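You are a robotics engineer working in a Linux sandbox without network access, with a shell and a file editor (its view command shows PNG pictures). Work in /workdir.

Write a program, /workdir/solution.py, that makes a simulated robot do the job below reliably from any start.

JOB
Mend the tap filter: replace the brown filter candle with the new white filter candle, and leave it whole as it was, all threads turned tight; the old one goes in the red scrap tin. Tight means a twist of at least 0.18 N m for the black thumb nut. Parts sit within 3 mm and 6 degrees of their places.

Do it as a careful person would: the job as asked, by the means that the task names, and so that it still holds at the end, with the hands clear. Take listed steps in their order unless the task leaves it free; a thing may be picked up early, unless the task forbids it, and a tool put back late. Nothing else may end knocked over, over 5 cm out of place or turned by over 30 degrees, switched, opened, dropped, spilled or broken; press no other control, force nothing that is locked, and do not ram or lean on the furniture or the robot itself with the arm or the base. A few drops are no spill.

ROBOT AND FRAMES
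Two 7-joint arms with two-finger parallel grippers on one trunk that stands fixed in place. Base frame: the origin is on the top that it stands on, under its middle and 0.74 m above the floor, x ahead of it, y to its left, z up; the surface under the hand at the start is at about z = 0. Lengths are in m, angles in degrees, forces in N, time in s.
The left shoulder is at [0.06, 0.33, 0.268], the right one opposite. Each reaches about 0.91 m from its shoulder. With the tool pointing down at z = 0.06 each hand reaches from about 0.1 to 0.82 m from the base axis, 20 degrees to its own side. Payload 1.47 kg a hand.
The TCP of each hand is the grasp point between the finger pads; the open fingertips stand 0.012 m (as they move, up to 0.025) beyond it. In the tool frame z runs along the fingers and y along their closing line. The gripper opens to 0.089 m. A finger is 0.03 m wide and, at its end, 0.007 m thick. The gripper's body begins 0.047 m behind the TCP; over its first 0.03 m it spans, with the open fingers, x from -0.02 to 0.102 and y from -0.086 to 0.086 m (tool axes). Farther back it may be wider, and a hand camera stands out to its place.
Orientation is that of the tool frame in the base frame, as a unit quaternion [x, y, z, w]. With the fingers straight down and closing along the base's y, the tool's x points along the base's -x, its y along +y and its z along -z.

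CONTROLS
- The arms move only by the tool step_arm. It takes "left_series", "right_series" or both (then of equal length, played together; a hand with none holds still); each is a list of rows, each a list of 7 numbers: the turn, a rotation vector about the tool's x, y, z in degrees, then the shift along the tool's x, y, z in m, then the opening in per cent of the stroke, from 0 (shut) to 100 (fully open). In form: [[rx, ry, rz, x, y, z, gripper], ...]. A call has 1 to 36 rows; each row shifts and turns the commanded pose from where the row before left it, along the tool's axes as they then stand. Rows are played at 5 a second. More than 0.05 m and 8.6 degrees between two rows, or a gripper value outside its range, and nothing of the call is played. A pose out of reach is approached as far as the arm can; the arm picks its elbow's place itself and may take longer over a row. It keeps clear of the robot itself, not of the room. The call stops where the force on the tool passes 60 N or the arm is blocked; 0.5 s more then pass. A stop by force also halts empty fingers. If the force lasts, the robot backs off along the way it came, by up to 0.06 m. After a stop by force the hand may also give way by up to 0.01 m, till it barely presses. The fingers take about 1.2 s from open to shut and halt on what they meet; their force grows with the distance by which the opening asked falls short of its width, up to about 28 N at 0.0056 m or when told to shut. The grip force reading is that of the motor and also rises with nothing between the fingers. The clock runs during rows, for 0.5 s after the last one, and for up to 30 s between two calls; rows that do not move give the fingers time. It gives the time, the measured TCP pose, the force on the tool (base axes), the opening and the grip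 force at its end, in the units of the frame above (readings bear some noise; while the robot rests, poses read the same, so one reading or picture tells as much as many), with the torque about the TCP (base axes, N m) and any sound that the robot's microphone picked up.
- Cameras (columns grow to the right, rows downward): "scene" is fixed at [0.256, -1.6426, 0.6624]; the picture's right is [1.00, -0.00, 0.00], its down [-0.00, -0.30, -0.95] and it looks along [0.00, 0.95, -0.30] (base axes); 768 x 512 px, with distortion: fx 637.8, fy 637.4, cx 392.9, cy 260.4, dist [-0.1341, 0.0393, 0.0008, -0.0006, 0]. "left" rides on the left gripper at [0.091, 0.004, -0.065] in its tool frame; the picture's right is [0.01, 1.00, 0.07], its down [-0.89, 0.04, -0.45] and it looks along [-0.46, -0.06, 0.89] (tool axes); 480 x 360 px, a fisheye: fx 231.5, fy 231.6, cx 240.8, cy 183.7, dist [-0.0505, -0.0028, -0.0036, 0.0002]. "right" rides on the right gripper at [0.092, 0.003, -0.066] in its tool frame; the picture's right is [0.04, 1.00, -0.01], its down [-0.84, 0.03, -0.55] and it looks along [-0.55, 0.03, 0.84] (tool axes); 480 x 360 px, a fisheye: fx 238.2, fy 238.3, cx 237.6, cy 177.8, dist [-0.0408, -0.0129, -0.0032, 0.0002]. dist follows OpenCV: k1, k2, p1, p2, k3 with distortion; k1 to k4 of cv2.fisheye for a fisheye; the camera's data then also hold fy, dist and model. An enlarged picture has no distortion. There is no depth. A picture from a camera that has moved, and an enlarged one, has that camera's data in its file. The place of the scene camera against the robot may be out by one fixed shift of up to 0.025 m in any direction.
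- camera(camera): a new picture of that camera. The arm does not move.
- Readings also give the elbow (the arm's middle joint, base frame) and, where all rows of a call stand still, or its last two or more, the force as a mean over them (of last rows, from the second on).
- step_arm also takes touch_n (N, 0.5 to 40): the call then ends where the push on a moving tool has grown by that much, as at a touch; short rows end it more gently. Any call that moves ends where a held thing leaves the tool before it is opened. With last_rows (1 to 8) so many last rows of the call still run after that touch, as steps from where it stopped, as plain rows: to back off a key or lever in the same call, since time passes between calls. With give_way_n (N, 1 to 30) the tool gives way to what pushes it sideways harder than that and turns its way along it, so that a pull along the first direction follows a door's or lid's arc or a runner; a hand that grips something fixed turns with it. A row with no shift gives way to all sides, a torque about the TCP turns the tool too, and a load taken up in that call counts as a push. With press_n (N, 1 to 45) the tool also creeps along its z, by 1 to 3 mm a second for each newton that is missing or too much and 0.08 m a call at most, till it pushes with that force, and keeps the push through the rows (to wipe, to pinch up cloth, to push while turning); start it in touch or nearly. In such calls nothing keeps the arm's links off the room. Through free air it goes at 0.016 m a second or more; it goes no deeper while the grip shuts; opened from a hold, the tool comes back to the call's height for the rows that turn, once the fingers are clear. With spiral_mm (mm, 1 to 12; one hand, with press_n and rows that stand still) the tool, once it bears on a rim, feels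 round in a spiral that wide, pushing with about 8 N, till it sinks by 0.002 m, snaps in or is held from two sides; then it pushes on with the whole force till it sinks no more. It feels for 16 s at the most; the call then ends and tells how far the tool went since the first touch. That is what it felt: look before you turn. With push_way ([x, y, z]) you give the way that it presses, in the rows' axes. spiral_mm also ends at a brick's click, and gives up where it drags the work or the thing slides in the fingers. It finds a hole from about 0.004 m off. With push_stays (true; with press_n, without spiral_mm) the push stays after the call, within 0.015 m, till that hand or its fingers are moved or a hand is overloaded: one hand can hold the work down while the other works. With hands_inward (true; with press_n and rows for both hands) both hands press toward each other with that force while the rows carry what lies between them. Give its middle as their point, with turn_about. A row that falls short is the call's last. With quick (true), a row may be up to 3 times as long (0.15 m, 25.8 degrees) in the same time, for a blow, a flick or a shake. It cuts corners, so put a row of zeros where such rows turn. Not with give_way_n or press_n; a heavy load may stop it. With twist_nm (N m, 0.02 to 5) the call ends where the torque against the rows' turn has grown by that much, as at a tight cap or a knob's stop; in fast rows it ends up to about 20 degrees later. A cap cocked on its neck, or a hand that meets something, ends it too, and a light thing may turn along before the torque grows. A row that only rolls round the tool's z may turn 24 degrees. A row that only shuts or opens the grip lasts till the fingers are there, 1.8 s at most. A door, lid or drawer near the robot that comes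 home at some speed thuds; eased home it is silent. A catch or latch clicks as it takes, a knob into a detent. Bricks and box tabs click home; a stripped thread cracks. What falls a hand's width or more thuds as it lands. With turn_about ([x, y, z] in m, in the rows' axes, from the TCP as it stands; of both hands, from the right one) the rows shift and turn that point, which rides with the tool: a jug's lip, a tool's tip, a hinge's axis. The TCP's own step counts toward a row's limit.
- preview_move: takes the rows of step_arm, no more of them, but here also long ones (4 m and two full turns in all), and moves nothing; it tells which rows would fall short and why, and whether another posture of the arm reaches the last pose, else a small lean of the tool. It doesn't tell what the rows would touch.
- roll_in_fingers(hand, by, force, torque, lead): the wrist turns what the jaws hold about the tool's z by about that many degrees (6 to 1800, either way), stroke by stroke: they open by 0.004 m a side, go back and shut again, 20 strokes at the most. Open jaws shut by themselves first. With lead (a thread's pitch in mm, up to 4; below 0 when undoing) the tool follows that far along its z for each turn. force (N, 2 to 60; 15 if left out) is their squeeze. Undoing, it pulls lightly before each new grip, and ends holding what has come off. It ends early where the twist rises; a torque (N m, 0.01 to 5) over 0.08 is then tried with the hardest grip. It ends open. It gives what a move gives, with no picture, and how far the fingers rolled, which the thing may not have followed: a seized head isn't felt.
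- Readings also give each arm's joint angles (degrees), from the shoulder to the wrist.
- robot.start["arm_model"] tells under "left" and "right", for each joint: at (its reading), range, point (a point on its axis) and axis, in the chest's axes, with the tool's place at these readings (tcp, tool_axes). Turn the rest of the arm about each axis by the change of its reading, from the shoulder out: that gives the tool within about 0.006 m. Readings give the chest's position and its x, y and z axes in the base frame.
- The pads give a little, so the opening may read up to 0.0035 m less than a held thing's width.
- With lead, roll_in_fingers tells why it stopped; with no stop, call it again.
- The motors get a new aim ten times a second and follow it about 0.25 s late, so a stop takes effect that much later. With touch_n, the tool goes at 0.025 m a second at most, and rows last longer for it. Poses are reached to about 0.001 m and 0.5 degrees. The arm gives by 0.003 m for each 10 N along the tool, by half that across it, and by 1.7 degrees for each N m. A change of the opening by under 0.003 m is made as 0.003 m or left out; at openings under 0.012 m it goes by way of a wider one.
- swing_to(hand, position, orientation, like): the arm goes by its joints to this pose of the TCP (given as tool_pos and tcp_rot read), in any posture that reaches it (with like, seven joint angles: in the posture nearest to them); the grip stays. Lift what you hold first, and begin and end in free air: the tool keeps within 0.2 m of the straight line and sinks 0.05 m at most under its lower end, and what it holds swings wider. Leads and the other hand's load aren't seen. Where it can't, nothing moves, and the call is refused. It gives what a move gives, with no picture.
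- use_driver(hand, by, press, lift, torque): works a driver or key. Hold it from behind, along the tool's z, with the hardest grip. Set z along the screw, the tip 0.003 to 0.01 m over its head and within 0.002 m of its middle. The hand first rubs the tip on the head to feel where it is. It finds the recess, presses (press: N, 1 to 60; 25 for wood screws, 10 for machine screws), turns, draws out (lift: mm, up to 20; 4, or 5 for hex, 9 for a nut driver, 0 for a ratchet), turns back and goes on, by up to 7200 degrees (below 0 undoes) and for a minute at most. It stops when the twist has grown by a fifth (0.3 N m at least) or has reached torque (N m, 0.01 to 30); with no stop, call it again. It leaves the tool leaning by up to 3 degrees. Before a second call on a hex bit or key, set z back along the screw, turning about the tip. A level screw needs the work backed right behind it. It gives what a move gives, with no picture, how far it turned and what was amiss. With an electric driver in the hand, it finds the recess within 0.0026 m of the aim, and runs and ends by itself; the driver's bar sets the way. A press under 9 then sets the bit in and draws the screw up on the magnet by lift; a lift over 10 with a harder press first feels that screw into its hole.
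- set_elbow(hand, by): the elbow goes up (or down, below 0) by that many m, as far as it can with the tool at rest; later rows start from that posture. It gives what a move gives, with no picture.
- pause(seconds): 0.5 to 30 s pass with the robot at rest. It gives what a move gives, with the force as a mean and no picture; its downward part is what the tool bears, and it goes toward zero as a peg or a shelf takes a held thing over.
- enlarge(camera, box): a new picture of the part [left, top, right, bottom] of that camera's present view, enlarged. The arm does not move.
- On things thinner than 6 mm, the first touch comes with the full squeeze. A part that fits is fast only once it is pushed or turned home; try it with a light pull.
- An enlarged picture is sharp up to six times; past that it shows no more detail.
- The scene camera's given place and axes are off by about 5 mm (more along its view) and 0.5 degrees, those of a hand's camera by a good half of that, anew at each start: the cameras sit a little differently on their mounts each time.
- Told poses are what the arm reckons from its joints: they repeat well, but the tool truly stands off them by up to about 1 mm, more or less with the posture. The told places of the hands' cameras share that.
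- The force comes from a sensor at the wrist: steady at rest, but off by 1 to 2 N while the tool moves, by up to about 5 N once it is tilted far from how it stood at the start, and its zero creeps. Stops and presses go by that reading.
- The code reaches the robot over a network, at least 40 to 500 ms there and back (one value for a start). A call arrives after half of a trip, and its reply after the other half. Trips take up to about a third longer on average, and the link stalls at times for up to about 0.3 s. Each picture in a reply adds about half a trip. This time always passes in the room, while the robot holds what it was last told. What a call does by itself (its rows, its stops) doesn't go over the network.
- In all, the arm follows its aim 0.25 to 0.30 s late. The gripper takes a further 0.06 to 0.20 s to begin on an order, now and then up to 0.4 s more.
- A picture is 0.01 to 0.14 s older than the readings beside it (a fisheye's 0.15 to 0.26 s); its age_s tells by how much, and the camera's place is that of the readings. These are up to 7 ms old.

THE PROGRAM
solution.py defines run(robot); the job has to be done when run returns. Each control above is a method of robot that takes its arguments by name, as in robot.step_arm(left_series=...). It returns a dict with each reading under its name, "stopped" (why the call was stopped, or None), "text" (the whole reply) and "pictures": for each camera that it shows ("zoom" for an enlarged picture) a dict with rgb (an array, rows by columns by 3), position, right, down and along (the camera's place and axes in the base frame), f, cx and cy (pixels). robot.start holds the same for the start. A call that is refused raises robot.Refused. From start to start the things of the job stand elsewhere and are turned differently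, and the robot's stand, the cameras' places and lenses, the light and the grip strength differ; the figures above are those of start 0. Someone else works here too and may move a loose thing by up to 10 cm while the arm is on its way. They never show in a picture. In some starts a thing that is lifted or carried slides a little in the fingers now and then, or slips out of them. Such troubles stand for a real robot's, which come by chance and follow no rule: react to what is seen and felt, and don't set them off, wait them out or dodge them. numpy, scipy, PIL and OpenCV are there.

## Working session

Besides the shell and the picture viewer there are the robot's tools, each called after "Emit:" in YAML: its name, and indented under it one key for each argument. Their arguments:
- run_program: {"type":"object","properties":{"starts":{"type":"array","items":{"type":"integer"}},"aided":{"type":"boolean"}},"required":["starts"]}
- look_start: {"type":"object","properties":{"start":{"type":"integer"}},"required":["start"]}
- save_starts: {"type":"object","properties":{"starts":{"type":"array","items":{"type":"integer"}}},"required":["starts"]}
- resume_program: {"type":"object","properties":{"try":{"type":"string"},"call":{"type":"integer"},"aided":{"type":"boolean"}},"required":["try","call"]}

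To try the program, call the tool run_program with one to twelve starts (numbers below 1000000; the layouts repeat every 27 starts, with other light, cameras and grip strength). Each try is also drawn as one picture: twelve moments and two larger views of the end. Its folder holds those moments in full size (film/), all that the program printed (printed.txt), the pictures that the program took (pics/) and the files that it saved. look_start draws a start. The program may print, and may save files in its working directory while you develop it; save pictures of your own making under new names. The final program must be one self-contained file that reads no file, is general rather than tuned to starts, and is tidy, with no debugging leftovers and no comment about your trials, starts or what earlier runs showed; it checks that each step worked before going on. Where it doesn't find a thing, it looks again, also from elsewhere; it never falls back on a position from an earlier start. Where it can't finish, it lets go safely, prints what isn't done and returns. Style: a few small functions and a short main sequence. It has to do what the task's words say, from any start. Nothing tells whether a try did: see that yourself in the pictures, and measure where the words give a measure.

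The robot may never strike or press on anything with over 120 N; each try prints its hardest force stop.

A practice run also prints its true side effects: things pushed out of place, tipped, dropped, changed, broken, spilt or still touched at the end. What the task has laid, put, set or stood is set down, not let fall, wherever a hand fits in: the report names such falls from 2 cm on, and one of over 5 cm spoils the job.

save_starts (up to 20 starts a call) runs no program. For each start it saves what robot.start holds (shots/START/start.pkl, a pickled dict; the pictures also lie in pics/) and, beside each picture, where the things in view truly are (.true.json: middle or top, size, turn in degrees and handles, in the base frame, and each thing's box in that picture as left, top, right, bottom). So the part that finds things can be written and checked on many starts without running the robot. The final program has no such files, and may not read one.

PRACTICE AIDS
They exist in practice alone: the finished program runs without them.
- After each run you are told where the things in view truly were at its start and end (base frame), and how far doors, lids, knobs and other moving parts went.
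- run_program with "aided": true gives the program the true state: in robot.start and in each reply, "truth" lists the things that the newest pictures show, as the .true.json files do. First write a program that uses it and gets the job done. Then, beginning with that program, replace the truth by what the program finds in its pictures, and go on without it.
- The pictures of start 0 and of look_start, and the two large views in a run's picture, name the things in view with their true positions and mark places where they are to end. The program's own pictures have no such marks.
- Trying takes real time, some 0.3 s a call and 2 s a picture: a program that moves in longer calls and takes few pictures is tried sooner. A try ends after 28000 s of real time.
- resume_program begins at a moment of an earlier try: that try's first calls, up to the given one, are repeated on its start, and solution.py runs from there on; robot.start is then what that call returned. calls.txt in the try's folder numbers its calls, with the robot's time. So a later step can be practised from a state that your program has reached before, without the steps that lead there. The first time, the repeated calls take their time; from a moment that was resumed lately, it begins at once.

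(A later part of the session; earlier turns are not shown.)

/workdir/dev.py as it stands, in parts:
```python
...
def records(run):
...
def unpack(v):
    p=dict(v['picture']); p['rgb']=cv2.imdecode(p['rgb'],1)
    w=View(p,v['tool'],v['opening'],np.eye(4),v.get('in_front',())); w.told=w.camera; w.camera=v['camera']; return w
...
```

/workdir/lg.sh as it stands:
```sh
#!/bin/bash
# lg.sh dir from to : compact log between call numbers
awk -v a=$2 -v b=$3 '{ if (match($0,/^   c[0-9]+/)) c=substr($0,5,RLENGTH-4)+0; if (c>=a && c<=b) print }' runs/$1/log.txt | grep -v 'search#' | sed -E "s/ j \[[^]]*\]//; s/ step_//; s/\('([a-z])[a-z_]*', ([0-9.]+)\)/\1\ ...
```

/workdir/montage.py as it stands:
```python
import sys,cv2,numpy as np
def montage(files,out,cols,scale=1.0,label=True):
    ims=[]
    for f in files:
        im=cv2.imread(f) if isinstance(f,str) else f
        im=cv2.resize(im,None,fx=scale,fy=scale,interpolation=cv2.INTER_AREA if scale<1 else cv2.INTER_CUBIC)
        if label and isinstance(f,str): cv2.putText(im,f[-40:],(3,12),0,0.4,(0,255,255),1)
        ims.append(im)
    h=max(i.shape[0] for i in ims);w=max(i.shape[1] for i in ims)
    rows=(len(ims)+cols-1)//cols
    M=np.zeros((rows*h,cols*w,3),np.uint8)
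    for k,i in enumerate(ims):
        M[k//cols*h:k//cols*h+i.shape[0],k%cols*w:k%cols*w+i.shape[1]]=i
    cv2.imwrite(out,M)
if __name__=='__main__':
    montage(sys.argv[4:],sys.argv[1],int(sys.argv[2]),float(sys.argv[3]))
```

Emit:
run_program:
  starts: [20,22,24,26,9,7,2,5,10,17,18,23]
  aided: true

```text
start 20: the program ran to its end; ended at 1411 s after 635 calls; force stops 0; side effects: none; picture: runs/013_start20/film.png
truly, at the start (base frame, m): blue filter foot middle [0.191, 0.046, 0.077], turned -77.0 degrees; white filter candle middle [0.209, 0.211, 0.047], turned 84.0 degrees; clear filter tube middle [0.191, 0.046, 0.074], turned -77.0 degrees; blue filter lid middle [0.191, 0.046, 0.131], turned -77.0 degrees; black thumb nut middle [0.191, 0.046, 0.153], turned -41.0 degrees; brown filter candle middle [0.191, 0.046, 0.074], turned -77.0 degrees; scrap top [0.259, -0.18, -0.003], turned -132.0 degrees; tap filter leaflet middle [0.511, -0.04, 0.125], turned -94.0 degrees; candle board middle [0.26, 0.201, 0.005], turned -138.0 degrees; red scrap tin middle [0.259, -0.18, 0.008], turned -132.0 degrees
truly, at the end (base frame, m): blue filter foot middle [0.19, 0.047, 0.077], turned -76.0 degrees; white filter candle middle [0.191, 0.048, 0.074], turned 65.0 degrees; clear filter tube middle [0.191, 0.048, 0.073], turned -8.0 degrees; blue filter lid middle [0.191, 0.048, 0.131], turned -30.0 degrees; black thumb nut middle [0.19, 0.047, 0.15], turned 118.0 degrees; brown filter candle middle [0.259, -0.181, 0.041], turned -121.0 degrees; scrap top [0.26, -0.179, -0.003], turned -132.0 degrees; pink wrapped soap middle [0.276, 0.682, 0.002], turned -102.0 degrees; folded red t-shirt middle [0.053, 0.754, 0.002], turned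 -95.0 degrees
truly, parts that move: brown gift mailer left outer wall turns from 90 (shut) to 0 (open) degrees: 0 at the start, 0 to 0 on the way, 0 at the end; brown gift mailer left inner wall turns from 90 (shut) to 0 (open) degrees: 0 at the start, 0 to 0 on the way, 0 at the end; brown gift mailer lid turns from 90 (shut) to 0 (open) degrees: 0 at the start, 0 to 0 on the way, 0 at the end; brown gift mailer right lid wing turns from 90 (shut) to 0 (open) degrees: 0 at the start, 0 to 0 on the way, 0 at the end; brown gift mailer left lid wing turns from 90 (shut) to 0 (open) degrees: 0 at the start, 0 to 0 on the way, 0 at the end
Setback: the white candle left the fingers.
Setback: the clear tube is not where it was.
Setback: the clear tube left the fingers.
Setback: the clear tube was not found.
Setback: the lid left the fingers.

start 22: the program ran to its end; ended at 1139 s after 570 calls; force stops 0; side effects: none; picture: runs/013_start22/film.png
truly, at the start (base frame, m): blue filter foot middle [0.351, -0.252, 0.085], turned -38.0 degrees; white filter candle middle [0.212, -0.093, 0.054], turned -29.0 degrees; clear filter tube middle [0.351, -0.252, 0.082], turned -38.0 degrees; blue filter lid middle [0.351, -0.252, 0.142], turned -38.0 degrees; black thumb nut middle [0.351, -0.252, 0.163], turned 41.0 degrees; brown filter candle middle [0.351, -0.252, 0.082], turned -38.0 degrees; scrap top [0.411, -0.52, 0.001], turned -54.0 degrees; tap filter leaflet middle [0.567, -0.123, 0.13], turned -48.0 degrees; candle board middle [0.174, -0.083, 0.01], turned -50.0 degrees
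truly, at the end (base frame, m): blue filter foot middle [0.351, -0.253, 0.085], turned -38.0 degrees; white filter candle middle [0.351, -0.252, 0.082], turned -59.0 degrees; clear filter tube middle [0.352, -0.253, 0.082], turned -156.0 degrees; blue filter lid middle [0.351, -0.252, 0.142], turned 59.0 degrees; black thumb nut middle [0.351, -0.253, 0.162], turned -163.0 degrees; brown filter candle middle [0.408, -0.52, 0.048], turned -98.0 degrees; scrap top [0.409, -0.522, 0.001], turned -56.0 degrees; red scrap tin middle [0.409, -0.522, 0.013], turned -56.0 degrees
truly, parts that move: brown gift mailer right inner wall turns from 90 (shut) to 0 (open) degrees: 0 at the start, 0 to 0 on the way, 0 at the end; brown gift mailer back wall turns from 90 (shut) to 0 (open) degrees: -0 at the start, -0 to -0 on the way, -0 at the end; brown gift mailer right wall top turns from 90 (shut) to 0 (open) degrees: 0 at the start, 0 to 0 on the way, 0 at the end; brown gift mailer right outer wall turns from 90 (shut) to 0 (open) degrees: -0 at the start, -0 to -0 on the way, -0 at the end; brown gift mailer left back ear turns from 90 (shut) to 0 (open) degrees: 0 at the start, 0 to 0 on the way, 0 at the end
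Setback: the clear tube left the fingers.
Setback: the clear tube left the fingers.
Setback: the lid left the fingers.

start 24: the program ran to its end; ended at 1568 s after 766 calls; force stops 0; side effects: none; picture: runs/013_start24/film.png
truly, at the start (base frame, m): blue filter foot middle [0.27, -0.257, 0.084], turned 5.0 degrees; white filter candle middle [0.191, -0.029, 0.054], turned 112.0 degrees; clear filter tube middle [0.27, -0.257, 0.081], turned 5.0 degrees; blue filter lid middle [0.27, -0.257, 0.14], turned 5.0 degrees; black thumb nut middle [0.27, -0.257, 0.16], turned 5.0 degrees; brown filter candle middle [0.27, -0.257, 0.081], turned 5.0 degrees; scrap top [0.435, -0.445, 0.002], turned -48.0 degrees; tap filter leaflet middle [0.504, -0.01, 0.13], turned -52.0 degrees; red scrap tin middle [0.435, -0.445, 0.013], turned -48.0 degrees; candle board middle [0.212, -0.021, 0.011], turned -84.0 degrees
truly, at the end (base frame, m): blue filter foot middle [0.269, -0.258, 0.084], turned 4.0 degrees; white filter candle middle [0.27, -0.258, 0.081], turned 67.0 degrees; clear filter tube middle [0.269, -0.258, 0.081], turned 40.0 degrees; blue filter lid middle [0.269, -0.258, 0.14], turned -37.0 degrees; black thumb nut middle [0.317, -0.268, 0.037], turned -109.0 degrees; brown filter candle middle [0.435, -0.445, 0.048], turned 50.0 degrees; scrap top [0.435, -0.445, 0.002], turned -48.0 degrees
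truly, parts that move: brown gift mailer back wall turns from 90 (shut) to 0 (open) degrees: -0 at the start, -0 to -0 on the way, -0 at the end; brown gift mailer front wall turns from 90 (shut) to 0 (open) degrees: 0 at the start, 0 to 0 on the way, 0 at the end
Setback: the clear tube left the fingers.
Setback: the lid left the fingers.
Setback: the thumb nut left the fingers.
Setback: the right hand met something on its way down.
Setback: the left hand met something on its way down.
Setback: the thumb nut is not where it was.
Setback: the thumb nut is not where it was.
Setback: the thumb nut is not where it was.
Setback: the thumb nut is not where it was.
Setback: the thumb nut is not where it was.
Setback: the thumb nut is not where it was.
Setback: the thumb nut is not where it was.
Not done: put back thumb nut
Not done: tighten

start 26: the program ran to its end; ended at 1318 s after 518 calls; force stops 0; side effects: none; picture: runs/013_start26/film.png
truly, at the start (base frame, m): blue filter foot middle [0.344, -0.178, 0.084], turned 0.0 degrees; white filter candle middle [0.235, -0.027, 0.054], turned 97.0 degrees; clear filter tube middle [0.344, -0.178, 0.08], turned 0.0 degrees; blue filter lid middle [0.344, -0.178, 0.139], turned 0.0 degrees; black thumb nut middle [0.344, -0.178, 0.161], turned -124.0 degrees; brown filter candle middle [0.344, -0.178, 0.08], turned 0.0 degrees; scrap top [0.523, -0.323, 0.002], turned -12.0 degrees; tap filter leaflet middle [0.573, 0.097, 0.131], turned -43.0 degrees; candle board middle [0.19, -0.015, 0.011], turned -53.0 degrees; red scrap tin middle [0.523, -0.323, 0.012], turned -12.0 degrees
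truly, at the end (base frame, m): blue filter foot middle [0.343, -0.18, 0.084], turned 0.0 degrees; white filter candle middle [0.235, -0.027, 0.054], turned 97.0 degrees; clear filter tube middle [0.343, -0.18, 0.08], turned 0.0 degrees; blue filter lid middle [0.343, -0.18, 0.139], turned 0.0 degrees; black thumb nut middle [0.453, -0.178, 0.01], turned -3.0 degrees; brown filter candle middle [0.343, -0.18, 0.08], turned 0.0 degrees; scrap top [0.523, -0.323, 0.002], turned -12.0 degrees
truly, parts that move: brown gift mailer right back ear turns from 90 (shut) to 0 (open) degrees: 0 at the start, 0 to 0 on the way, 0 at the end
Setback: the thumb nut left the fingers.
Setback: the right hand met something on its way down.
Setback: the left hand met something on its way down.
Setback: the right hand met something on its way down.
Setback: the left hand met something on its way down.
Setback: the right hand met something on its way down.
Setback: the left hand met something on its way down.
Setback: the right hand met something on its way down.
Setback: the left hand met something on its way down.
Setback: the right hand met something on its way down.
Not done: take off thumb nut
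Not done: take off lid
Not done: take off clear tube
Not done: scrap brown candle
Not done: put back white candle
Not done: put back clear tube
Not done: put back lid
Not done: put back thumb nut
Not done: tighten

start 9: the program ran to its end; ended at 1023 s after 527 calls; force stops 0; side effects: tf worn was dropped, not set down; picture: runs/013_start9/film.png
truly, at the start (base frame, m): blue filter foot middle [0.299, -0.11, 0.076], turned 18.0 degrees; white filter candle middle [0.112, 0.076, 0.047], turned -28.0 degrees; clear filter tube middle [0.299, -0.11, 0.073], turned 18.0 degrees; blue filter lid middle [0.299, -0.11, 0.13], turned 18.0 degrees; black thumb nut middle [0.299, -0.11, 0.152], turned -109.0 degrees; brown filter candle middle [0.299, -0.11, 0.073], turned 18.0 degrees; scrap top [0.479, -0.23, -0.003], turned -60.0 degrees; tap filter leaflet middle [0.508, 0.109, 0.125], turned -34.0 degrees; red scrap tin middle [0.479, -0.23, 0.007], turned -60.0 degrees
truly, at the end (base frame, m): blue filter foot middle [0.298, -0.114, 0.076], turned 19.0 degrees; white filter candle middle [0.299, -0.114, 0.073], turned -57.0 degrees; clear filter tube middle [0.299, -0.114, 0.073], turned -14.0 degrees; blue filter lid middle [0.299, -0.114, 0.13], turned 41.0 degrees; black thumb nut middle [0.298, -0.114, 0.15], turned 114.0 degrees; brown filter candle middle [0.48, -0.253, 0.013], turned 34.0 degrees; scrap top [0.48, -0.232, -0.003], turned -59.0 degrees
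truly, parts that move: brown gift mailer right outer wall turns from 90 (shut) to 0 (open) degrees: -0 at the start, -0 to -0 on the way, -0 at the end; brown gift mailer right inner wall turns from 90 (shut) to 0 (open) degrees: 0 at the start, 0 to 0 on the way, 0 at the end; brown gift mailer lid turns from 90 (shut) to 0 (open) degrees: -0 at the start, -0 to -0 on the way, -0 at the end
Setback: the thumb nut left the fingers.
Setback: the lid left the fingers.
Setback: the left hand met something on its way down.
Setback: the brown candle left the fingers.

start 7: the program ran to its end; ended at 1018 s after 483 calls; force stops 0; side effects: none; picture: runs/013_start7/film.png
truly, at the start (base frame, m): blue filter foot middle [0.51, 0.093, 0.08], turned -2.0 degrees; white filter candle middle [0.322, -0.035, 0.049], turned -107.0 degrees; clear filter tube middle [0.51, 0.093, 0.077], turned -2.0 degrees; blue filter lid middle [0.51, 0.093, 0.137], turned -2.0 degrees; black thumb nut middle [0.51, 0.093, 0.16], turned -10.0 degrees; brown filter candle middle [0.51, 0.093, 0.077], turned -2.0 degrees; scrap top [0.786, 0.022, -0.004], turned 3.0 degrees; tap filter leaflet middle [0.555, 0.32, 0.124], turned 0.0 degrees; candle board middle [0.264, -0.018, 0.005], turned 30.0 degrees
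truly, at the end (base frame, m): blue filter foot middle [0.51, 0.093, 0.08], turned -2.0 degrees; white filter candle middle [0.511, 0.094, 0.077], turned 30.0 degrees; clear filter tube middle [0.511, 0.093, 0.077], turned -31.0 degrees; blue filter lid middle [0.511, 0.092, 0.137], turned 42.0 degrees; black thumb nut middle [0.51, 0.093, 0.158], turned 123.0 degrees; brown filter candle middle [0.788, 0.019, 0.043], turned -3.0 degrees; scrap top [0.786, 0.022, -0.004], turned 3.0 degrees
truly, parts that move: brown gift mailer right outer wall turns from 90 (shut) to 0 (open) degrees: -0 at the start, -0 to -0 on the way, -0 at the end
Setback: the thumb nut left the fingers.
Setback: the white candle left the fingers.

start 2: the program ran to its end; ended at 1209 s after 631 calls; force stops 0; side effects: none; picture: runs/013_start2/film.png
truly, at the start (base frame, m): blue filter foot middle [0.25, -0.084, 0.083], turned -152.0 degrees; white filter candle middle [0.168, 0.149, 0.054], turned -161.0 degrees; clear filter tube middle [0.25, -0.084, 0.08], turned -152.0 degrees; blue filter lid middle [0.25, -0.084, 0.138], turned -152.0 degrees; black thumb nut middle [0.25, -0.084, 0.157], turned -152.0 degrees; brown filter candle middle [0.25, -0.084, 0.08], turned -152.0 degrees; scrap top [0.218, -0.306, 0.003], turned -82.0 degrees; tap filter leaflet middle [0.493, -0.106, 0.131], turned -89.0 degrees; candle board middle [0.179, 0.113, 0.011], turned -96.0 degrees; red scrap tin middle [0.218, -0.306, 0.015], turned -82.0 degrees
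truly, at the end (base frame, m): blue filter foot middle [0.253, -0.088, 0.083], turned -155.0 degrees; white filter candle middle [0.254, -0.089, 0.08], turned -40.0 degrees; clear filter tube middle [0.254, -0.088, 0.08], turned -9.0 degrees; blue filter lid middle [0.254, -0.088, 0.138], turned -154.0 degrees; black thumb nut middle [0.253, -0.088, 0.157], turned 71.0 degrees; brown filter candle middle [0.211, -0.308, 0.048], turned -158.0 degrees; scrap top [0.218, -0.306, 0.003], turned -82.0 degrees
truly, parts that move: brown gift mailer back wall turns from 90 (shut) to 0 (open) degrees: -0 at the start, -0 to -0 on the way, -0 at the end; brown gift mailer left outer wall turns from 90 (shut) to 0 (open) degrees: -0 at the start, -0 to -0 on the way, -0 at the end; brown gift mailer lid turns from 90 (shut) to 0 (open) degrees: -0 at the start, -0 to -0 on the way, -0 at the end; brown gift mailer right lid wing turns from 90 (shut) to 0 (open) degrees: 0 at the start, 0 to 0 on the way, 0 at the end; brown gift mailer left inner wall turns from 90 (shut) to 0 (open) degrees: 0 at the start, 0 to 0 on the way, 0 at the end; brown gift mailer front wall turns from 90 (shut) to 0 (open) degrees: 0 at the start, 0 to 0 on the way, 0 at the end; brown gift mailer left wall top turns from 90 (shut) to 0 (open) degrees: 0 at the start, 0 to 0 on the way, 0 at the end; brown gift mailer left back ear turns from 90 (shut) to 0 (open) degrees: 0 at the start, 0 to 0 on the way, 0 at the end
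Setback: the clear tube left the fingers.
Setback: the right hand did not get where it was sent.
Setback: the white candle left the fingers.
Setback: the clear tube is not where it was.
Setback: the clear tube left the fingers.

start 5: the program ran to its end; ended at 1274 s after 649 calls; force stops 0; side effects: tf glass was dropped, not set down; tf lid was dropped, not set down; picture: runs/013_start5/film.png
truly, at the start (base frame, m): blue filter foot middle [0.308, -0.107, 0.083], turned -16.0 degrees; white filter candle middle [0.158, 0.082, 0.053], turned 28.0 degrees; clear filter tube middle [0.308, -0.107, 0.08], turned -16.0 degrees; blue filter lid middle [0.308, -0.107, 0.136], turned -16.0 degrees; black thumb nut middle [0.308, -0.107, 0.157], turned 175.0 degrees; brown filter candle middle [0.308, -0.107, 0.08], turned -16.0 degrees; scrap top [0.375, -0.329, 0.003], turned -64.0 degrees; tap filter leaflet middle [0.543, 0.015, 0.132], turned -56.0 degrees; red scrap tin middle [0.375, -0.329, 0.015], turned -64.0 degrees; candle board middle [0.182, 0.079, 0.012], turned -57.0 degrees
truly, at the end (base frame, m): blue filter foot middle [0.306, -0.11, 0.083], turned -16.0 degrees; white filter candle middle [0.305, -0.11, 0.08], turned -4.0 degrees; clear filter tube middle [0.306, -0.11, 0.079], turned -106.0 degrees; blue filter lid middle [0.306, -0.109, 0.136], turned -102.0 degrees; black thumb nut middle [0.306, -0.11, 0.156], turned 29.0 degrees; brown filter candle middle [0.376, -0.329, 0.047], turned 31.0 degrees; scrap top [0.375, -0.329, 0.003], turned -64.0 degrees
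truly, parts that move: brown gift mailer back wall turns from 90 (shut) to 0 (open) degrees: -0 at the start, -0 to -0 on the way, -0 at the end; brown gift mailer lid turns from 90 (shut) to 0 (open) degrees: -0 at the start, -0 to -0 on the way, -0 at the end; brown gift mailer front wall turns from 90 (shut) to 0 (open) degrees: 0 at the start, 0 to 0 on the way, 0 at the end; brown gift mailer left outer wall turns from 90 (shut) to 0 (open) degrees: -0 at the start, -0 to -0 on the way, -0 at the end; brown gift mailer right outer wall turns from 90 (shut) to 0 (open) degrees: -0 at the start, -0 to -0 on the way, -0 at the end
Setback: the lid left the fingers.
Setback: the clear tube left the fingers.
Setback: the clear tube left the fingers.
Setback: the lid left the fingers.
Setback: the thumb nut is not where it was.

start 10: the program ran to its end; ended at 890 s after 412 calls; force stops 0; side effects: none; picture: runs/013_start10/film.png
truly, at the start (base frame, m): blue filter foot middle [0.308, -0.293, 0.086], turned -97.0 degrees; white filter candle middle [0.283, -0.117, 0.056], turned -75.0 degrees; clear filter tube middle [0.308, -0.293, 0.083], turned -97.0 degrees; blue filter lid middle [0.308, -0.293, 0.141], turned -97.0 degrees; black thumb nut middle [0.308, -0.293, 0.162], turned -126.0 degrees; brown filter candle middle [0.308, -0.293, 0.083], turned -97.0 degrees; scrap top [0.513, -0.463, 0.004], turned -18.0 degrees; candle board middle [0.249, -0.089, 0.013], turned -63.0 degrees; tap filter leaflet middle [0.593, -0.049, 0.132], turned -43.0 degrees; red scrap tin middle [0.513, -0.463, 0.015], turned -18.0 degrees
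truly, at the end (base frame, m): blue filter foot middle [0.301, -0.294, 0.086], turned -99.0 degrees; white filter candle middle [0.283, -0.117, 0.056], turned -75.0 degrees; clear filter tube middle [0.302, -0.294, 0.083], turned -98.0 degrees; blue filter lid middle [0.302, -0.294, 0.141], turned -98.0 degrees; black thumb nut middle [0.301, -0.294, 0.168], turned 108.0 degrees; brown filter candle middle [0.302, -0.294, 0.083], turned -98.0 degrees; scrap top [0.513, -0.463, 0.004], turned -18.0 degrees
truly, parts that move: brown gift mailer lid turns from 90 (shut) to 0 (open) degrees: -0 at the start, -0 to -0 on the way, -0 at the end
Setback: the thumb nut left the fingers.
Setback: the thumb nut was not found.
Setback: the thumb nut was not found.
Setback: the thumb nut was not found.
Setback: the thumb nut was not found.
Setback: the thumb nut was not found.
Setback: the thumb nut was not found.
Setback: the thumb nut was not found.
Setback: the thumb nut was not found.
Setback: the thumb nut was not found.
Not done: take off thumb nut
Not done: take off lid
Not done: take off clear tube
Not done: scrap brown candle
Not done: put back white candle
Not done: put back clear tube
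Not done: put back lid
Not done: put back thumb nut
Not done: tighten

start 17: the program ran to its end; ended at 1229 s after 611 calls; force stops 0; side effects: none; picture: runs/013_start17/film.png
truly, at the start (base frame, m): blue filter foot middle [0.408, -0.125, 0.079], turned -68.0 degrees; white filter candle middle [0.188, -0.014, 0.049], turned 28.0 degrees; clear filter tube middle [0.408, -0.125, 0.076], turned -68.0 degrees; blue filter lid middle [0.408, -0.125, 0.134], turned -68.0 degrees; black thumb nut middle [0.408, -0.125, 0.156], turned 170.0 degrees; brown filter candle middle [0.408, -0.125, 0.076], turned -68.0 degrees; scrap top [0.484, -0.362, -0.002], turned -52.0 degrees; tap filter leaflet middle [0.579, 0.033, 0.126], turned -36.0 degrees; candle board middle [0.191, -0.05, 0.006], turned -89.0 degrees
truly, at the end (base frame, m): blue filter foot middle [0.418, -0.13, 0.079], turned -66.0 degrees; white filter candle middle [0.419, -0.13, 0.076], turned -1.0 degrees; clear filter tube middle [0.419, -0.131, 0.076], turned 29.0 degrees; blue filter lid middle [0.419, -0.13, 0.133], turned -66.0 degrees; black thumb nut middle [0.418, -0.13, 0.153], turned -21.0 degrees; brown filter candle middle [0.485, -0.363, 0.043], turned 3.0 degrees; scrap top [0.484, -0.362, -0.002], turned -52.0 degrees
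truly, parts that move: brown gift mailer back wall turns from 90 (shut) to 0 (open) degrees: -0 at the start, -0 to -0 on the way, -0 at the end; brown gift mailer right inner wall turns from 90 (shut) to 0 (open) degrees: 0 at the start, 0 to 0 on the way, 0 at the end; brown gift mailer lid turns from 90 (shut) to 0 (open) degrees: -0 at the start, -0 to -0 on the way, -0 at the end; brown gift mailer front wall turns from 90 (shut) to 0 (open) degrees: 0 at the start, 0 to 0 on the way, 0 at the end; brown gift mailer left outer wall turns from 90 (shut) to 0 (open) degrees: -0 at the start, -0 to -0 on the way, -0 at the end; brown gift mailer left back ear turns from 90 (shut) to 0 (open) degrees: 0 at the start, 0 to 0 on the way, 0 at the end
Setback: the clear tube left the fingers.
Setback: the left hand did not get where it was sent.
Setback: the clear tube left the fingers.
Setback: the clear tube left the fingers.
Setback: the thumb nut is not where it was.

start 18: the program ran to its end; ended at 1347 s after 652 calls; force stops 0; side effects: none; picture: runs/013_start18/film.png
truly, at the start (base frame, m): blue filter foot middle [0.178, 0.047, 0.08], turned -127.0 degrees; white filter candle middle [0.309, 0.254, 0.05], turned -139.0 degrees; clear filter tube middle [0.178, 0.047, 0.076], turned -127.0 degrees; blue filter lid middle [0.178, 0.047, 0.134], turned -127.0 degrees; black thumb nut middle [0.178, 0.047, 0.156], turned 119.0 degrees; brown filter candle middle [0.178, 0.047, 0.076], turned -127.0 degrees; scrap top [0.205, -0.185, -0.001], turned -106.0 degrees; tap filter leaflet middle [0.527, 0.016, 0.127], turned -108.0 degrees; candle board middle [0.273, 0.284, 0.007], turned -107.0 degrees; red scrap tin middle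 [0.205, -0.185, 0.011], turned -106.0 degrees
truly, at the end (base frame, m): blue filter foot middle [0.177, 0.05, 0.08], turned -126.0 degrees; white filter candle middle [0.177, 0.05, 0.076], turned 164.0 degrees; clear filter tube middle [0.177, 0.05, 0.076], turned -2.0 degrees; blue filter lid middle [0.177, 0.051, 0.134], turned -4.0 degrees; black thumb nut middle [0.177, 0.05, 0.154], turned 156.0 degrees; brown filter candle middle [0.203, -0.187, 0.044], turned -51.0 degrees; scrap top [0.204, -0.186, -0.001], turned -106.0 degrees; pink wrapped soap middle [0.326, 0.722, 0.005], turned -79.0 degrees; folded red t-shirt middle [0.151, 0.799, 0.005], turned -103.0 degrees
truly, parts that move: brown gift mailer right inner wall turns from 90 (shut) to 0 (open) degrees: 0 at the start, 0 to 0 on the way, 0 at the end; brown gift mailer right outer wall turns from 90 (shut) to 0 (open) degrees: -0 at the start, -0 to -0 on the way, -0 at the end; brown gift mailer back wall turns from 90 (shut) to 0 (open) degrees: -0 at the start, -0 to -0 on the way, -0 at the end; brown gift mailer lid turns from 90 (shut) to 0 (open) degrees: -0 at the start, -0 to -0 on the way, -0 at the end; brown gift mailer left back ear turns from 90 (shut) to 0 (open) degrees: 0 at the start, 0 to 0 on the way, 0 at the end; brown gift mailer right lid wing turns from 90 (shut) to 0 (open) degrees: 0 at the start, 0 to 0 on the way, 0 at the end
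Setback: the lid left the fingers.
Setback: the white candle left the fingers.
Setback: the clear tube left the fingers.
Setback: the lid left the fingers.

start 23: the program ran to its end; ended at 1883 s after 881 calls; force stops 0; side effects: tf worn was dropped, not set down; tf glass was dropped, not set down; picture: runs/013_start23/film.png
truly, at the start (base frame, m): blue filter foot middle [0.379, 0.086, 0.087], turned -11.0 degrees; white filter candle middle [0.196, 0.049, 0.056], turned 60.0 degrees; clear filter tube middle [0.379, 0.086, 0.083], turned -11.0 degrees; blue filter lid middle [0.379, 0.086, 0.142], turned -11.0 degrees; black thumb nut middle [0.379, 0.086, 0.163], turned 130.0 degrees; brown filter candle middle [0.379, 0.086, 0.083], turned -11.0 degrees; scrap top [0.667, 0.013, 0.004], turned 7.0 degrees; tap filter leaflet middle [0.359, 0.358, 0.132], turned 4.0 degrees; red scrap tin middle [0.667, 0.013, 0.014], turned 7.0 degrees
truly, at the end (base frame, m): blue filter foot middle [0.377, 0.094, 0.087], turned -8.0 degrees; white filter candle middle [0.378, 0.094, 0.083], turned 32.0 degrees; clear filter tube middle [0.377, 0.093, 0.083], turned -33.0 degrees; blue filter lid middle [0.377, 0.094, 0.142], turned -97.0 degrees; black thumb nut middle [0.453, 0.127, 0.008], turned 51.0 degrees; brown filter candle middle [0.67, 0.012, 0.05], turned 99.0 degrees; scrap top [0.67, 0.012, 0.004], turned 6.0 degrees
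truly, parts that move: brown gift mailer right front ear turns from 90 (shut) to 0 (open) degrees: -0 at the start, -0 to -0 on the way, -0 at the end; brown gift mailer left inner wall turns from 90 (shut) to 0 (open) degrees: 0 at the start, 0 to 0 on the way, 0 at the end; brown gift mailer right back ear turns from 90 (shut) to 0 (open) degrees: 0 at the start, 0 to 0 on the way, 0 at the end; brown gift mailer back wall turns from 90 (shut) to 0 (open) degrees: -0 at the start, -0 to -0 on the way, -0 at the end; brown gift mailer lid turns from 90 (shut) to 0 (open) degrees: -0 at the start, -0 to -0 on the way, -0 at the end; brown gift mailer left lid wing turns from 90 (shut) to 0 (open) degrees: 0 at the start, 0 to 0 on the way, 0 at the end
Setback: the clear tube left the fingers.
Setback: the brown candle left the fingers.
Setback: the clear tube left the fingers.
Setback: the thumb nut is not where it was.
Setback: the left hand met something on its way down.
Setback: the left hand met something on its way down.
Setback: the right hand met something on its way down.
Setback: the left hand met something on its way down.
Setback: the right hand met something on its way down.
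Setback: the right hand met something on its way down.
Setback: the right hand met something on its way down.
Setback: the left hand met something on its way down.
Setback: the left hand met something on its way down.
Not done: put back thumb nut
Not done: tighten
```

```bash
cd /workdir && n=$(grep -n 'nut left the' runs/013_start10/log.txt | head -1 | cut -d: -f1); sed -n "$((n-44)),$((n+3))p" runs/013_start10/log.txt | grep -v 'search#' | sed -E "s/ j \[[^]]*\]//; s/ step_//; s/\('([a-z])[a-z_]*', ([0-9.]+)\)/\1\2/g; s/, / /g; s/STOP row ([0-9]+) \([a-z]+ hand\):/STOP\1/; s/the force on the tool changed.*/touch/; s/^ +//" | cut -c1-170
```

```text
c72 t126 r 13 [0.3074 -0.2928 0.1823] h-5 l0.4 F [-5.6 2.3 3.4] Tz -0.04 w 0.0248 
c73 t128 r 1 [0.3074 -0.2927 0.1824] h-5 l0.4 F [-0.3 -0.1 0.3] Tz -0.02 w 0.0337 
c74 t131 r 13 [0.3084 -0.2939 0.1809] h53 l0.3 F [0.0 -0.2 0.2] Tz -0.01 w 0.0337 
c75 t132 r 1 [0.3078 -0.2933 0.1806] h53 l0.1 F [-2.6 1.7 0.5] Tz -0.01 w 0.0259 
c76 t133 r 1 [0.3077 -0.2932 0.1806] h53 l0.1 F [-0.2 0.0 0.0] Tz -0.01 w 0.0259 
c77 t136 r 13 [0.3072 -0.2927 0.1817] h-7 l0.2 F [-0.2 0.1 0.2] Tz -0.02 w 0.0259 
c78 t137 r 1 [0.3071 -0.2926 0.1817] h-7 l0.2 F [0.0 0.0 0.1] Tz -0.01 w 0.0337 
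c79 t140 r 13 [0.3071 -0.2931 0.1809] h54 l0.3 F [0.0 0.1 0.0] Tz -0.01 w 0.0337 
c80 t142 r 1 [0.3073 -0.2931 0.1812] h54 l0.3 F [1.0 -0.3 0.3] Tz 0.0 w 0.0256 
c81 t145 r 13 [0.3077 -0.2925 0.1819] h-6 l0.2 F [-0.8 -0.2 -0.1] Tz -0.01 w 0.0256 
c82 t146 r 1 [0.3076 -0.2924 0.1823] h-6 l0.1 F [0.1 0.2 0.1] Tz -0.01 w 0.0331 
c83 t149 r 13 [0.3072 -0.2926 0.1805] h54 l0.3 F [-0.1 0.0 0.2] Tz -0.01 w 0.0331 
c84 t150 r 1 [0.3074 -0.2928 0.1808] h54 l0.3 F [1.4 -1.4 0.6] Tz -0.01 w 0.0252 
c85 t151 r 1 [0.3074 -0.2929 0.1808] h54 l0.3 F [0.3 -0.5 0.2] Tz -0.01 w 0.0252 
c86 t154 r 13 [0.3079 -0.2932 0.1819] h-6 l0.4 F [-0.1 0.0 -0.1] Tz 0.0 w 0.0252 
c87 t156 r 1 [0.308 -0.2931 0.1821] h-6 l0.3 F [0.0 -0.2 0.1] Tz 0.0 w 0.034 
c88 t159 r 13 [0.3077 -0.2937 0.1807] h54 l0.1 F [0.0 0.0 0.3] Tz 0.0 w 0.034 
c89 t160 r 1 [0.3077 -0.2937 0.1808] h54 l0.2 F [-0.1 -0.1 0.4] Tz 0.0 w 0.0256 
c90 t163 r 13 [0.3076 -0.2927 0.1817] h-6 l0.5 F [-1.8 0.1 -0.1] Tz -0.01 w 0.0256 
c91 t165 r 6 t6 [0.3075 -0.2929 0.189] h-6 l0.2 F [-0.2 -0.4 -0.2] Tz 0.0 w 0.0256 
c92 t166 r 5 t4 [0.3078 -0.2934 0.1817] h-6 l0.4 F [-0.2 0.1 0.2] Tz 0.0 w 0.0256 
# let_go c92 t166
c93 t168 r 1 [0.3077 -0.2934 0.1818] h-6 l0.3 F [-0.3 0.0 0.4] Tz 0.0 w 0.0436 
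c94 t169 r 2 [0.3075 -0.2931 0.2211] h-6 l0.1 F [-0.3 0.0 0.3] Tz -0.01 w 0.0436 
c95 t172 l 13 [0.2531 -0.1566 0.1572] h-158 l40.1 F [0.2 0.0 0.3] Tz -0.04 w 0.0 
c96 t176 l 15 [0.2141 0.0973 0.3684] h-146 l0.1 F [0.2 -0.2 -0.1] Tz -0.01 w 0.0 
c97 t179 l swing 0 [0.2711 0.6929 0.3677] h-120 l0.3 F [-0.3 -0.2 -0.1] Tz 0.0 w 0.0 
c98 t181 r 7 [0.3365 -0.2891 0.3687] h-31 l0.3 F [-0.4 0.1 0.5] Tz -0.01 w 0.0436 
c99 t184 r swing 0 [0.2698 -0.6941 0.3676] h-240 l0.2 F [-0.3 -0.2 -0.2] Tz 0.0 w 0.0436 
## take_off thumb nut c99 t184
## measure right hand c99 t184
= measure right hand err [-0.7 0.5 -0.3] scale 0.997 true 1.000
c100 t187 r swing 0 [0.3375 -0.2893 0.3682] h-180 l0.0 F [-0.2 -0.1 -0.1] Tz -0.02 w 0.0436 
c101 t190 r 8 [0.3068 -0.2913 0.2171] h-180 l0.1 F [-0.1 0.1 0.1] Tz -0.02 w 0.0464 
T black thumb nut [0.308 -0.293 0.162] -> [0.308 -0.293 0.168] yaw 114.0 tilt 0
fit#18 support 0.90 moved [0.1 -0.6 0.0]
= locate_filter right hand err [-0.7 -0.1 -0.3]
= locate right hand thumb nut
c105 t192 r 1 [0.307 -0.2924 0.2168] h-180 l0.0 F [-0.2 0.0 0.3] Tz -0.02 w 0.0376 
c106 t194 r 6 t4 [0.3071 -0.2923 0.1883] h-180 l0.2 F [-0.5 0.1 0.2] Tz 0.0 w 0.0376 
c107 t196 r 1 [0.307 -0.2927 0.1883] h-180 l0.1 F [-0.6 -2.3 0.2] Tz 0.02 w 0.0252 
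c108 t196 r 1 [0.307 -0.2928 0.1883] h-180 l0.1 F [-0.4 -0.8 0.2] Tz 0.01 w 0.0252 
c109 t198 r 3 [0.3075 -0.2925 0.2169] h-180 l0.3 F [-0.3 0.1 0.2] Tz -0.01 w 0.0137 STOP3 the held thing left the tool; the commanded pose is now the
!! Setback: the thumb nut left the fingers. c109
# let_go c109 t198
c110 t199 r 1 [0.3073 -0.2925 0.2171] h-180 l0.1 F [-0.1 0.0 0.2] Tz -0.01 w 0.0436 
c111 t200 r 2 [0.3069 -0.2923 0.2573] h-180 l0.2 F [-0.3 0.0 0.2] Tz -0.01 w 0.0436 
```

```bash
cd /workdir && ./lg.sh 013_start10 44 72 120 | grep -E '^c' | awk '$4>=12 || /t4|t6/' | cut -c1-110; for s in 20 22 24 26 9 7 2 5 10 17 18 23; do f=runs/013_start$s/log.txt; echo "$s: $(grep -m1 'T black' $f | cut -c20-90) pulls: $(sed -n '1,/## take_off/p' $f | grep -E "touch_n', 6" | sed -E 's/.*F \[[^,]*, [^,]*, ([-0-9.]*)\].*\] ?(STOP row [0-9]+)?.*/\1 \2/' | tr '\n' ';')"; done; grep -E 'SOUGHT' runs/013_start10/log.txt | head -2; cat > t22.py <<'E'
from dev import *
R=records('013_start10')
r=[r for r in R if r['kind']=='fit' and r['n']==18][0]; v=unpack(r['views'][0])
a=v.picture['rgb'][:,:,::-1]
r=[r for r in R if r['kind']=='seek'][0]; v=unpack(r['views'][2])
cv2.imwrite('v/a.png',np.hstack([cv2.resize(a,(360,360)),v.picture['rgb'][:,:,::-1]]))
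E
python3 t22.py
```

```text
c44 t73 l swing 0 [0.2133 0.0961 0.3685] h-147 l0.1 F [-0.5 0.7 0.3] Tz -0.01 w 0.0887 
c45 t78 l 14 [0.2536 -0.1563 0.1716] h-158 l40.0 F [0.2 0.5 0.0] Tz -0.07 w 0.0 
c49 t82 l 12 [0.2855 -0.241 0.0644] h-158 l40.1 F [0.1 -0.2 0.1] Tz -0.03 w 0.0 
c51 t85 l 13 t4 [0.2865 -0.2407 0.0526] h-158 l40.1 F [-0.2 0.3 1.0] Tz -0.04 w 0.0 STOP9 touch
c54 t90 r 8 t4 [0.3074 -0.2923 0.1805] h-240 l0.1 F [-0.2 0.1 0.3] Tz -0.01 w 0.0455 
c59 t98 r 13 [0.3072 -0.2921 0.1819] h-41 l0.1 F [-1.3 4.1 1.6] Tz -0.04 w 0.0248 
c61 t102 r 12 [0.307 -0.2927 0.1805] h48 l0.3 F [0.0 0.1 0.2] Tz -0.02 w 0.034 
c63 t107 r 13 [0.3073 -0.2927 0.1819] h-12 l0.3 F [-0.7 1.5 1.6] Tz -0.04 w 0.0259 
c65 t112 r 13 [0.308 -0.2928 0.1806] h53 l0.3 F [0.2 -0.1 0.1] Tz -0.01 w 0.0337 
c67 t116 r 13 [0.3076 -0.2927 0.1817] h-7 l0.2 F [0.5 0.1 0.2] Tz -0.03 w 0.0256 
c69 t121 r 13 [0.3073 -0.2928 0.1808] h54 l0.3 F [-0.2 0.0 0.1] Tz -0.01 w 0.0337 
c72 t126 r 13 [0.3074 -0.2928 0.1823] h-5 l0.4 F [-5.6 2.3 3.4] Tz -0.04 w 0.0248 
20:  [0.191, 0.046, 0.153] -> [0.192, 0.048, 0.16] yaw -159.0 tilt 0 pulls: -0.6 ;
22:  [0.351, -0.252, 0.163] -> [0.351, -0.252, 0.169] yaw -77.0 tilt 0 pulls: -0.5 ;
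24:  [0.27, -0.257, 0.16] -> [0.27, -0.258, 0.167] yaw -117.0 tilt 0 pulls: -0.2 ;
26:  [0.344, -0.178, 0.161] -> [0.345, -0.179, 0.167] yaw 117.0 tilt 0 pulls: 0.1 ;
9:  [0.299, -0.11, 0.152] -> [0.3, -0.111, 0.156] yaw 128.0 tilt 0 pulls: -0.3 ;
7:  [0.51, 0.093, 0.16] -> [0.51, 0.093, 0.167] yaw -136.0 tilt 0 pulls: -0.5 ;
2:  [0.25, -0.084, 0.157] -> [0.251, -0.086, 0.165] yaw 89.0 tilt 0 pulls: -0.1 ;
5:  [0.308, -0.107, 0.157] -> [0.308, -0.107, 0.162] yaw 57.0 tilt 0 pulls: -0.4 ;
10:  [0.308, -0.293, 0.162] -> [0.308, -0.293, 0.168] yaw 114.0 tilt 0 pulls: -0.2 ;
17:  [0.408, -0.125, 0.156] -> [0.412, -0.127, 0.161] yaw 49.0 tilt 0 pulls: -0.4 ;
18:  [0.178, 0.047, 0.156] -> [0.178, 0.048, 0.162] yaw 1.0 tilt 0 pulls: -0.4 ;
23:  [0.379, 0.086, 0.163] -> [0.379, 0.09, 0.17] yaw 12.0 tilt 0 pulls: -1.5 ;
!! SOUGHT thumb nut #159 true [0.301, -0.294, 0.168] tilt 0 from place 0.007 foot 0.006 tin 0.276
!! SOUGHT thumb nut #306 true [0.301, -0.294, 0.168] tilt 0 from place 0.007 foot 0.006 tin 0.276
```

View /workdir/v/a.png

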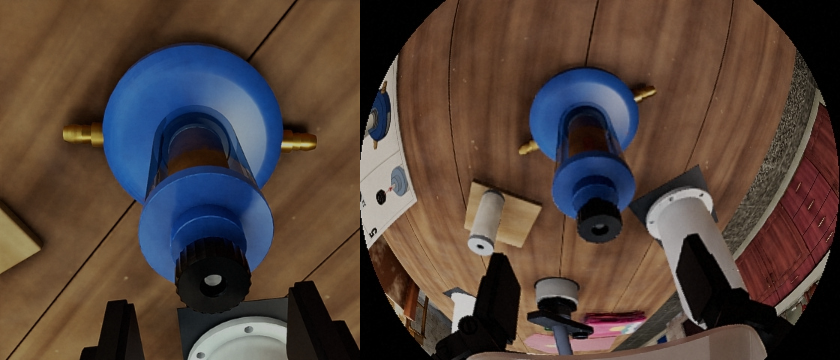

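```bash
cd /workdir && for s in 23 26 24 9; do echo "== $s"; grep -B2 'met something' runs/013_start$s/log.txt | grep touch_n | head -4 | sed -E 's/ j \[[^]]*\]//; s/STOP.*//' | cut -c1-110; grep '= seek' runs/013_start$s/log.txt | tail -1;  done; for s in 2 17; do grep -B2 'did not get where' runs/013_start$s/log.txt | head -1 | cut -c1-260; done; cat > t22.py <<'E'
from dev import *
row=[]
for s in (23,26,24):
    R=records(f'013_start{s}')
    r=[r for r in R if r['kind']=='fit' and len(r['views'])==4][-1]
    row+=[cv2.resize(unpack(r['views'][i]).picture['rgb'][:,:,::-1],(230,230)) for i in (1,3)]
cv2.imwrite('v/a.png',np.hstack(row))
E
python3 t22.py
```

```text
== 23
   c532 t1037 l step_ 7 ('touch_n', 4) [0.4526, 0.1268, 0.0621] h-165 l0.3 F [0.1, 0.4, 0.4] Tz 0.0 w 0.038 
   c574 t1132 l step_ 7 ('touch_n', 4) [0.4536, 0.1274, 0.0536] h75 l0.0 F [1.3, 0.3, 0.1] Tz 0.02 w 0.0376 
   c619 t1240 r step_ 7 ('touch_n', 4) [0.4529, 0.1264, 0.0622] h-150 l0.2 F [0.3, -0.8, 0.1] Tz -0.03 w 0.038
   c661 t1341 l step_ 7 ('touch_n', 4) [0.4533, 0.1264, 0.0539] h-105 l0.0 F [0.1, 0.2, 0.2] Tz 0.03 w 0.0372 
 = seek thumb nut  err [-0.2, 1.0, -0.4] tilt 0.0 true 0
== 26
   c149 t334 r step_ 9 ('touch_n', 4) [0.4513, -0.1912, 0.042] h86 l0.2 F [-0.7, 0.0, 1.0] Tz 0.03 w 0.038 
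   c210 t486 l step_ 9 ('touch_n', 4) [0.4519, -0.1907, 0.0419] h87 l0.4 F [0.5, 0.4, 1.0] Tz -0.01 w 0.0376 
   c252 t598 r step_ 9 ('touch_n', 4) [0.4519, -0.1903, 0.0419] h87 l0.5 F [-0.6, 0.1, 1.3] Tz 0.03 w 0.0384 
   c297 t725 l step_ 9 ('touch_n', 4) [0.4519, -0.191, 0.0424] h87 l0.1 F [-0.2, 0.8, 1.1] Tz 0.0 w 0.0376 
 = seek thumb nut  err [-1.0, -0.3, 0.0] tilt 89.7 true 90
== 24
   c443 t812 r step_ 7 ('touch_n', 4) [0.3193, -0.2688, 0.0642] h-195 l7.9 F [0.7, -0.3, 0.4] Tz 0.02 w 0.0375
   c488 t916 l step_ 7 ('touch_n', 4) [0.3201, -0.268, 0.0648] h-195 l6.8 F [0.3, -0.3, 0.1] Tz 0.0 w 0.0375 
 = seek thumb nut  err [-0.1, 0.3, -0.6] tilt 5.6 true 8
== 9
   c256 t499 l step_ 6 ('touch_n', 4) [0.2816, -0.0275, 0.0394] h45 l0.1 F [-0.6, 0.8, 0.6] Tz -0.01 w 0.0416 
 = seek brown candle  err [-0.6, 0.2, -0.8] tilt 90.0 true 90
   c218 t429 r step_ 20 [0.2714, -0.1134, 0.2936] h-110 l65.9 F [0.8, -0.3, 1.3] Tz 0.12 w 0.0528 j [65, -116, -72, 181, -67, 50, -4]  EXTRA right hand out of reach, approached as far as the arm can: row 6 (row 6: joint 2, 4 at its end (1 is at the shoulder); 
   c201 t403 l step_ 25 [0.1957, -0.1951, 0.1676] h-175 l0.5 F [-0.5, -0.1, -0.7] Tz 0.0 w 0.0745 j [50, 19, 28, 105, -11, 58, 88]  EXTRA left hand out of reach, approached as far as the arm can: row 25 (row 25: the arm would meet the other arm; short by 0.017
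```

View /workdir/v/a.png

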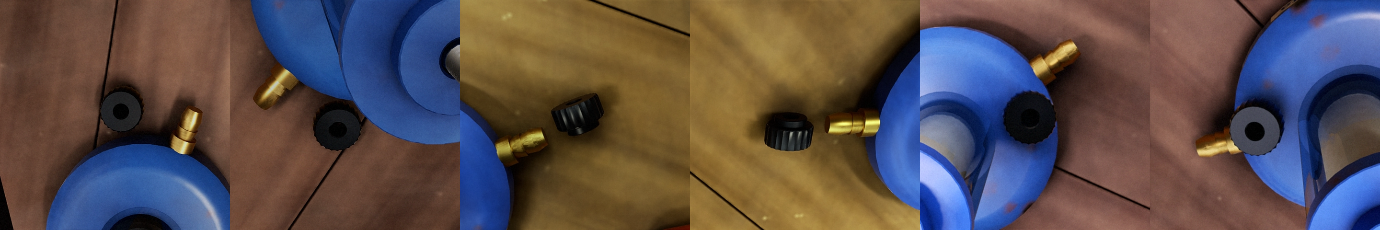

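```bash
cd /workdir && for s in 5 23 22 17; do echo "== $s"; grep -E 'INJECT|SOUGHT' runs/013_start$s/log.txt | head -8 | cut -c4-110;  done; cat runs/013_start5/printed.txt | tail -3; ls runs/013_start5
```

```text
== 5
INJECT drop take_off lid [0.3219, 0.0066, 0.1175]
SOUGHT lid #278 true [0.318, -0.02, 0.011] tilt 0 from place 0.027 foot 0.090 tin 0.312
INJECT drop take_off clear tube [0.4813, -0.2479, 0.2003]
SOUGHT clear tube #448 true [0.462, -0.117, 0.025] tilt 90 from place 0.132 foot 0.156 tin 0.229
INJECT drop put_back clear tube [0.4284, -0.2065, 0.1872]
SOUGHT clear tube #662 true [0.477, -0.139, 0.025] tilt 90 from place 0.083 foot 0.174 tin 0.217
INJECT drop put_back lid [0.3072, -0.0945, 0.2421]
SOUGHT lid #881 true [0.26, 0.084, 0.011] tilt 180 from place 0.185 foot 0.199 tin 0.430
== 23
INJECT drop take_off clear tube [0.4202, 0.0475, 0.2899]
SOUGHT clear tube #243 true [0.56, 0.078, 0.026] tilt 90 from place 0.143 foot 0.183 tin 0.128
INJECT drop scrap brown candle [0.6016, 0.0319, 0.1687]
SOUGHT brown candle #471 true [0.377, 0.092, 0.083] tilt 0 from place 0.240 foot 0.001 tin 0.304
INJECT drop put_back clear tube [0.4208, 0.0464, 0.2916]
SOUGHT clear tube #680 true [0.531, -0.068, 0.026] tilt 90 from place 0.159 foot 0.222 tin 0.161
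SOUGHT thumb nut #971 true [0.453, 0.127, 0.008] tilt 0 from place 0.072 foot 0.083 tin 0.246
SOUGHT thumb nut #1219 true [0.453, 0.127, 0.008] tilt 0 from place 0.000 foot 0.083 tin 0.246
== 22
INJECT drop take_off clear tube [0.4884, -0.384, 0.1751]
SOUGHT clear tube #243 true [0.49, -0.46, 0.024] tilt 90 from place 0.076 foot 0.250 tin 0.089
INJECT drop put_back clear tube [0.4187, -0.3185, 0.2351]
SOUGHT clear tube #505 true [0.263, -0.338, 0.024] tilt 90 from place 0.157 foot 0.122 tin 0.231
INJECT drop put_back lid [0.3885, -0.2782, 0.2527]
SOUGHT lid #697 true [0.467, -0.33, 0.009] tilt 0 from place 0.094 foot 0.140 tin 0.198
== 17
INJECT drop take_off clear tube [0.3098, -0.1564, 0.1646]
SOUGHT clear tube #195 true [0.168, -0.206, 0.02] tilt 90 from place 0.150 foot 0.257 tin 0.347
SOUGHT clear tube #377 true [0.28, -0.157, 0.045] tilt 0 from place 0.003 foot 0.137 tin 0.284
INJECT drop put_back clear tube [0.3998, -0.1309, 0.2987]
SOUGHT clear tube #581 true [0.212, -0.215, 0.02] tilt 90 from place 0.205 foot 0.220 tin 0.311
INJECT move part put_back thumb nut [-0.008 -0.09   0.   ]
SOUGHT thumb nut #786 true [0.37, -0.261, 0.002] tilt 0 from place 0.089 foot 0.141 tin 0.155
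Setback: the clear tube left the fingers.
Setback: the lid left the fingers.
Setback: the thumb nut is not where it was.
calls.txt
data.pkl
film
film.png
log.txt
pics
printed.txt
solution.py
```

```bash
cd /workdir && for s in 20 22 24 9 7 2 5 17 18 23; do echo "$s: $(grep -E '= take.*lean [^0]|hand_over|INJECT drop' runs/013_start$s/log.txt | sed -E 's/!! INJECT drop (take_off|put_back|scrap) ([a-z ]*) \[.*, ([0-9.]*)\]/DROP \2 \3/; s/ = take //; s/# hand_over.*/HO/; s/(left|right) //' | tr '\n' ';')"; done; grep -n -A1 -B1 'INJECT' runs/013_start5/log.txt | grep step_ | sed -E 's/ j \[[^]]*\]//' | cut -c1-120;  grep -n -A1 -B1 'INJECT' runs/013_start22/log.txt | grep step_ | sed -E 's/ j \[[^]]*\]//' | cut -c1-120
```

```text
20: DROP white candle 0.2847;white candle lean 90;HO;DROP clear tube 0.3641;clear tube lean 45;DROP lid 0.1787;
22: DROP clear tube 0.1751;clear tube lean 45;DROP clear tube 0.2351;clear tube lean 90;HO;DROP lid 0.2527;lid lean 180;HO;
24: DROP clear tube 0.2333;clear tube lean 90;HO;DROP lid 0.2115;DROP thumb nut 0.2325;
9: DROP thumb nut 0.1319;thumb nut lean 90;HO;DROP lid 0.087;DROP brown candle 0.1304;
7: DROP thumb nut 0.0549;brown candle lean 35;DROP white candle 0.2813;white candle lean 90;HO;
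2: DROP clear tube 0.147;clear tube lean 90;HO;brown candle lean 35;DROP white candle 0.2006;white candle lean 90;HO;DROP clear tube 0.2181;clear tube lean 90;HO;
5: DROP lid 0.1175;DROP clear tube 0.2003;clear tube lean 45;DROP clear tube 0.1872;clear tube lean 45;DROP lid 0.2421;lid lean 180;HO;
17: DROP clear tube 0.1646;clear tube lean 90;HO;DROP clear tube 0.2987;clear tube lean 90;HO;
18: DROP lid 0.0691;DROP white candle 0.2248;white candle lean 90;HO;DROP clear tube 0.1829;clear tube lean 90;HO;DROP lid 0.243;lid lean 180;HO;
23: DROP clear tube 0.2899;clear tube lean 45;brown candle lean 20;DROP brown candle 0.1687;brown candle lean 45;brown candle lean 20;DROP clear tube 0.2916;clear tube lean 90;HO;
155-   c127 t229 r step_ 12 [0.3219, 0.0066, 0.1175] h-25 l0.3 F [-0.2, 0.1, 0.1] Tz -0.01 w 0.01796736897186121 STOP op
487-   c213 t409 r step_ 19 [0.4813, -0.2479, 0.2003] h-160 l0.2 F [-0.6, -0.2, -0.2] Tz 0.01 w 0.04160849724971903 STOP
831-   c349 t659 r step_ 14 [0.4284, -0.2065, 0.1872] h-185 l0.0 F [-0.5, -0.2, 0.1] Tz -0.01 w 0.04160849724971903 STOP
1104-   c439 t848 r step_ 12 [0.3072, -0.0945, 0.2421] h-55 l0.3 F [-0.6, -0.6, -0.1] Tz -0.01 w 0.017943484950293513 ST
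183-   c145 t273 r step_ 14 [0.4884, -0.384, 0.1751] h-235 l0.1 F [0.2, -0.1, 0.1] Tz 0.0 w 0.04493440916232376 STOP op.
583-   c282 t540 r step_ 15 [0.4187, -0.3185, 0.2351] h-193 l0.2 F [-0.4, -0.3, 0.4] Tz 0.0 w 0.04493440916232376 STOP o
922-   c385 t760 r step_ 13 [0.3885, -0.2782, 0.2527] h-200 l0.1 F [-0.3, -0.7, 0.4] Tz 0.0 w 0.01980120151409075 STOP o
```

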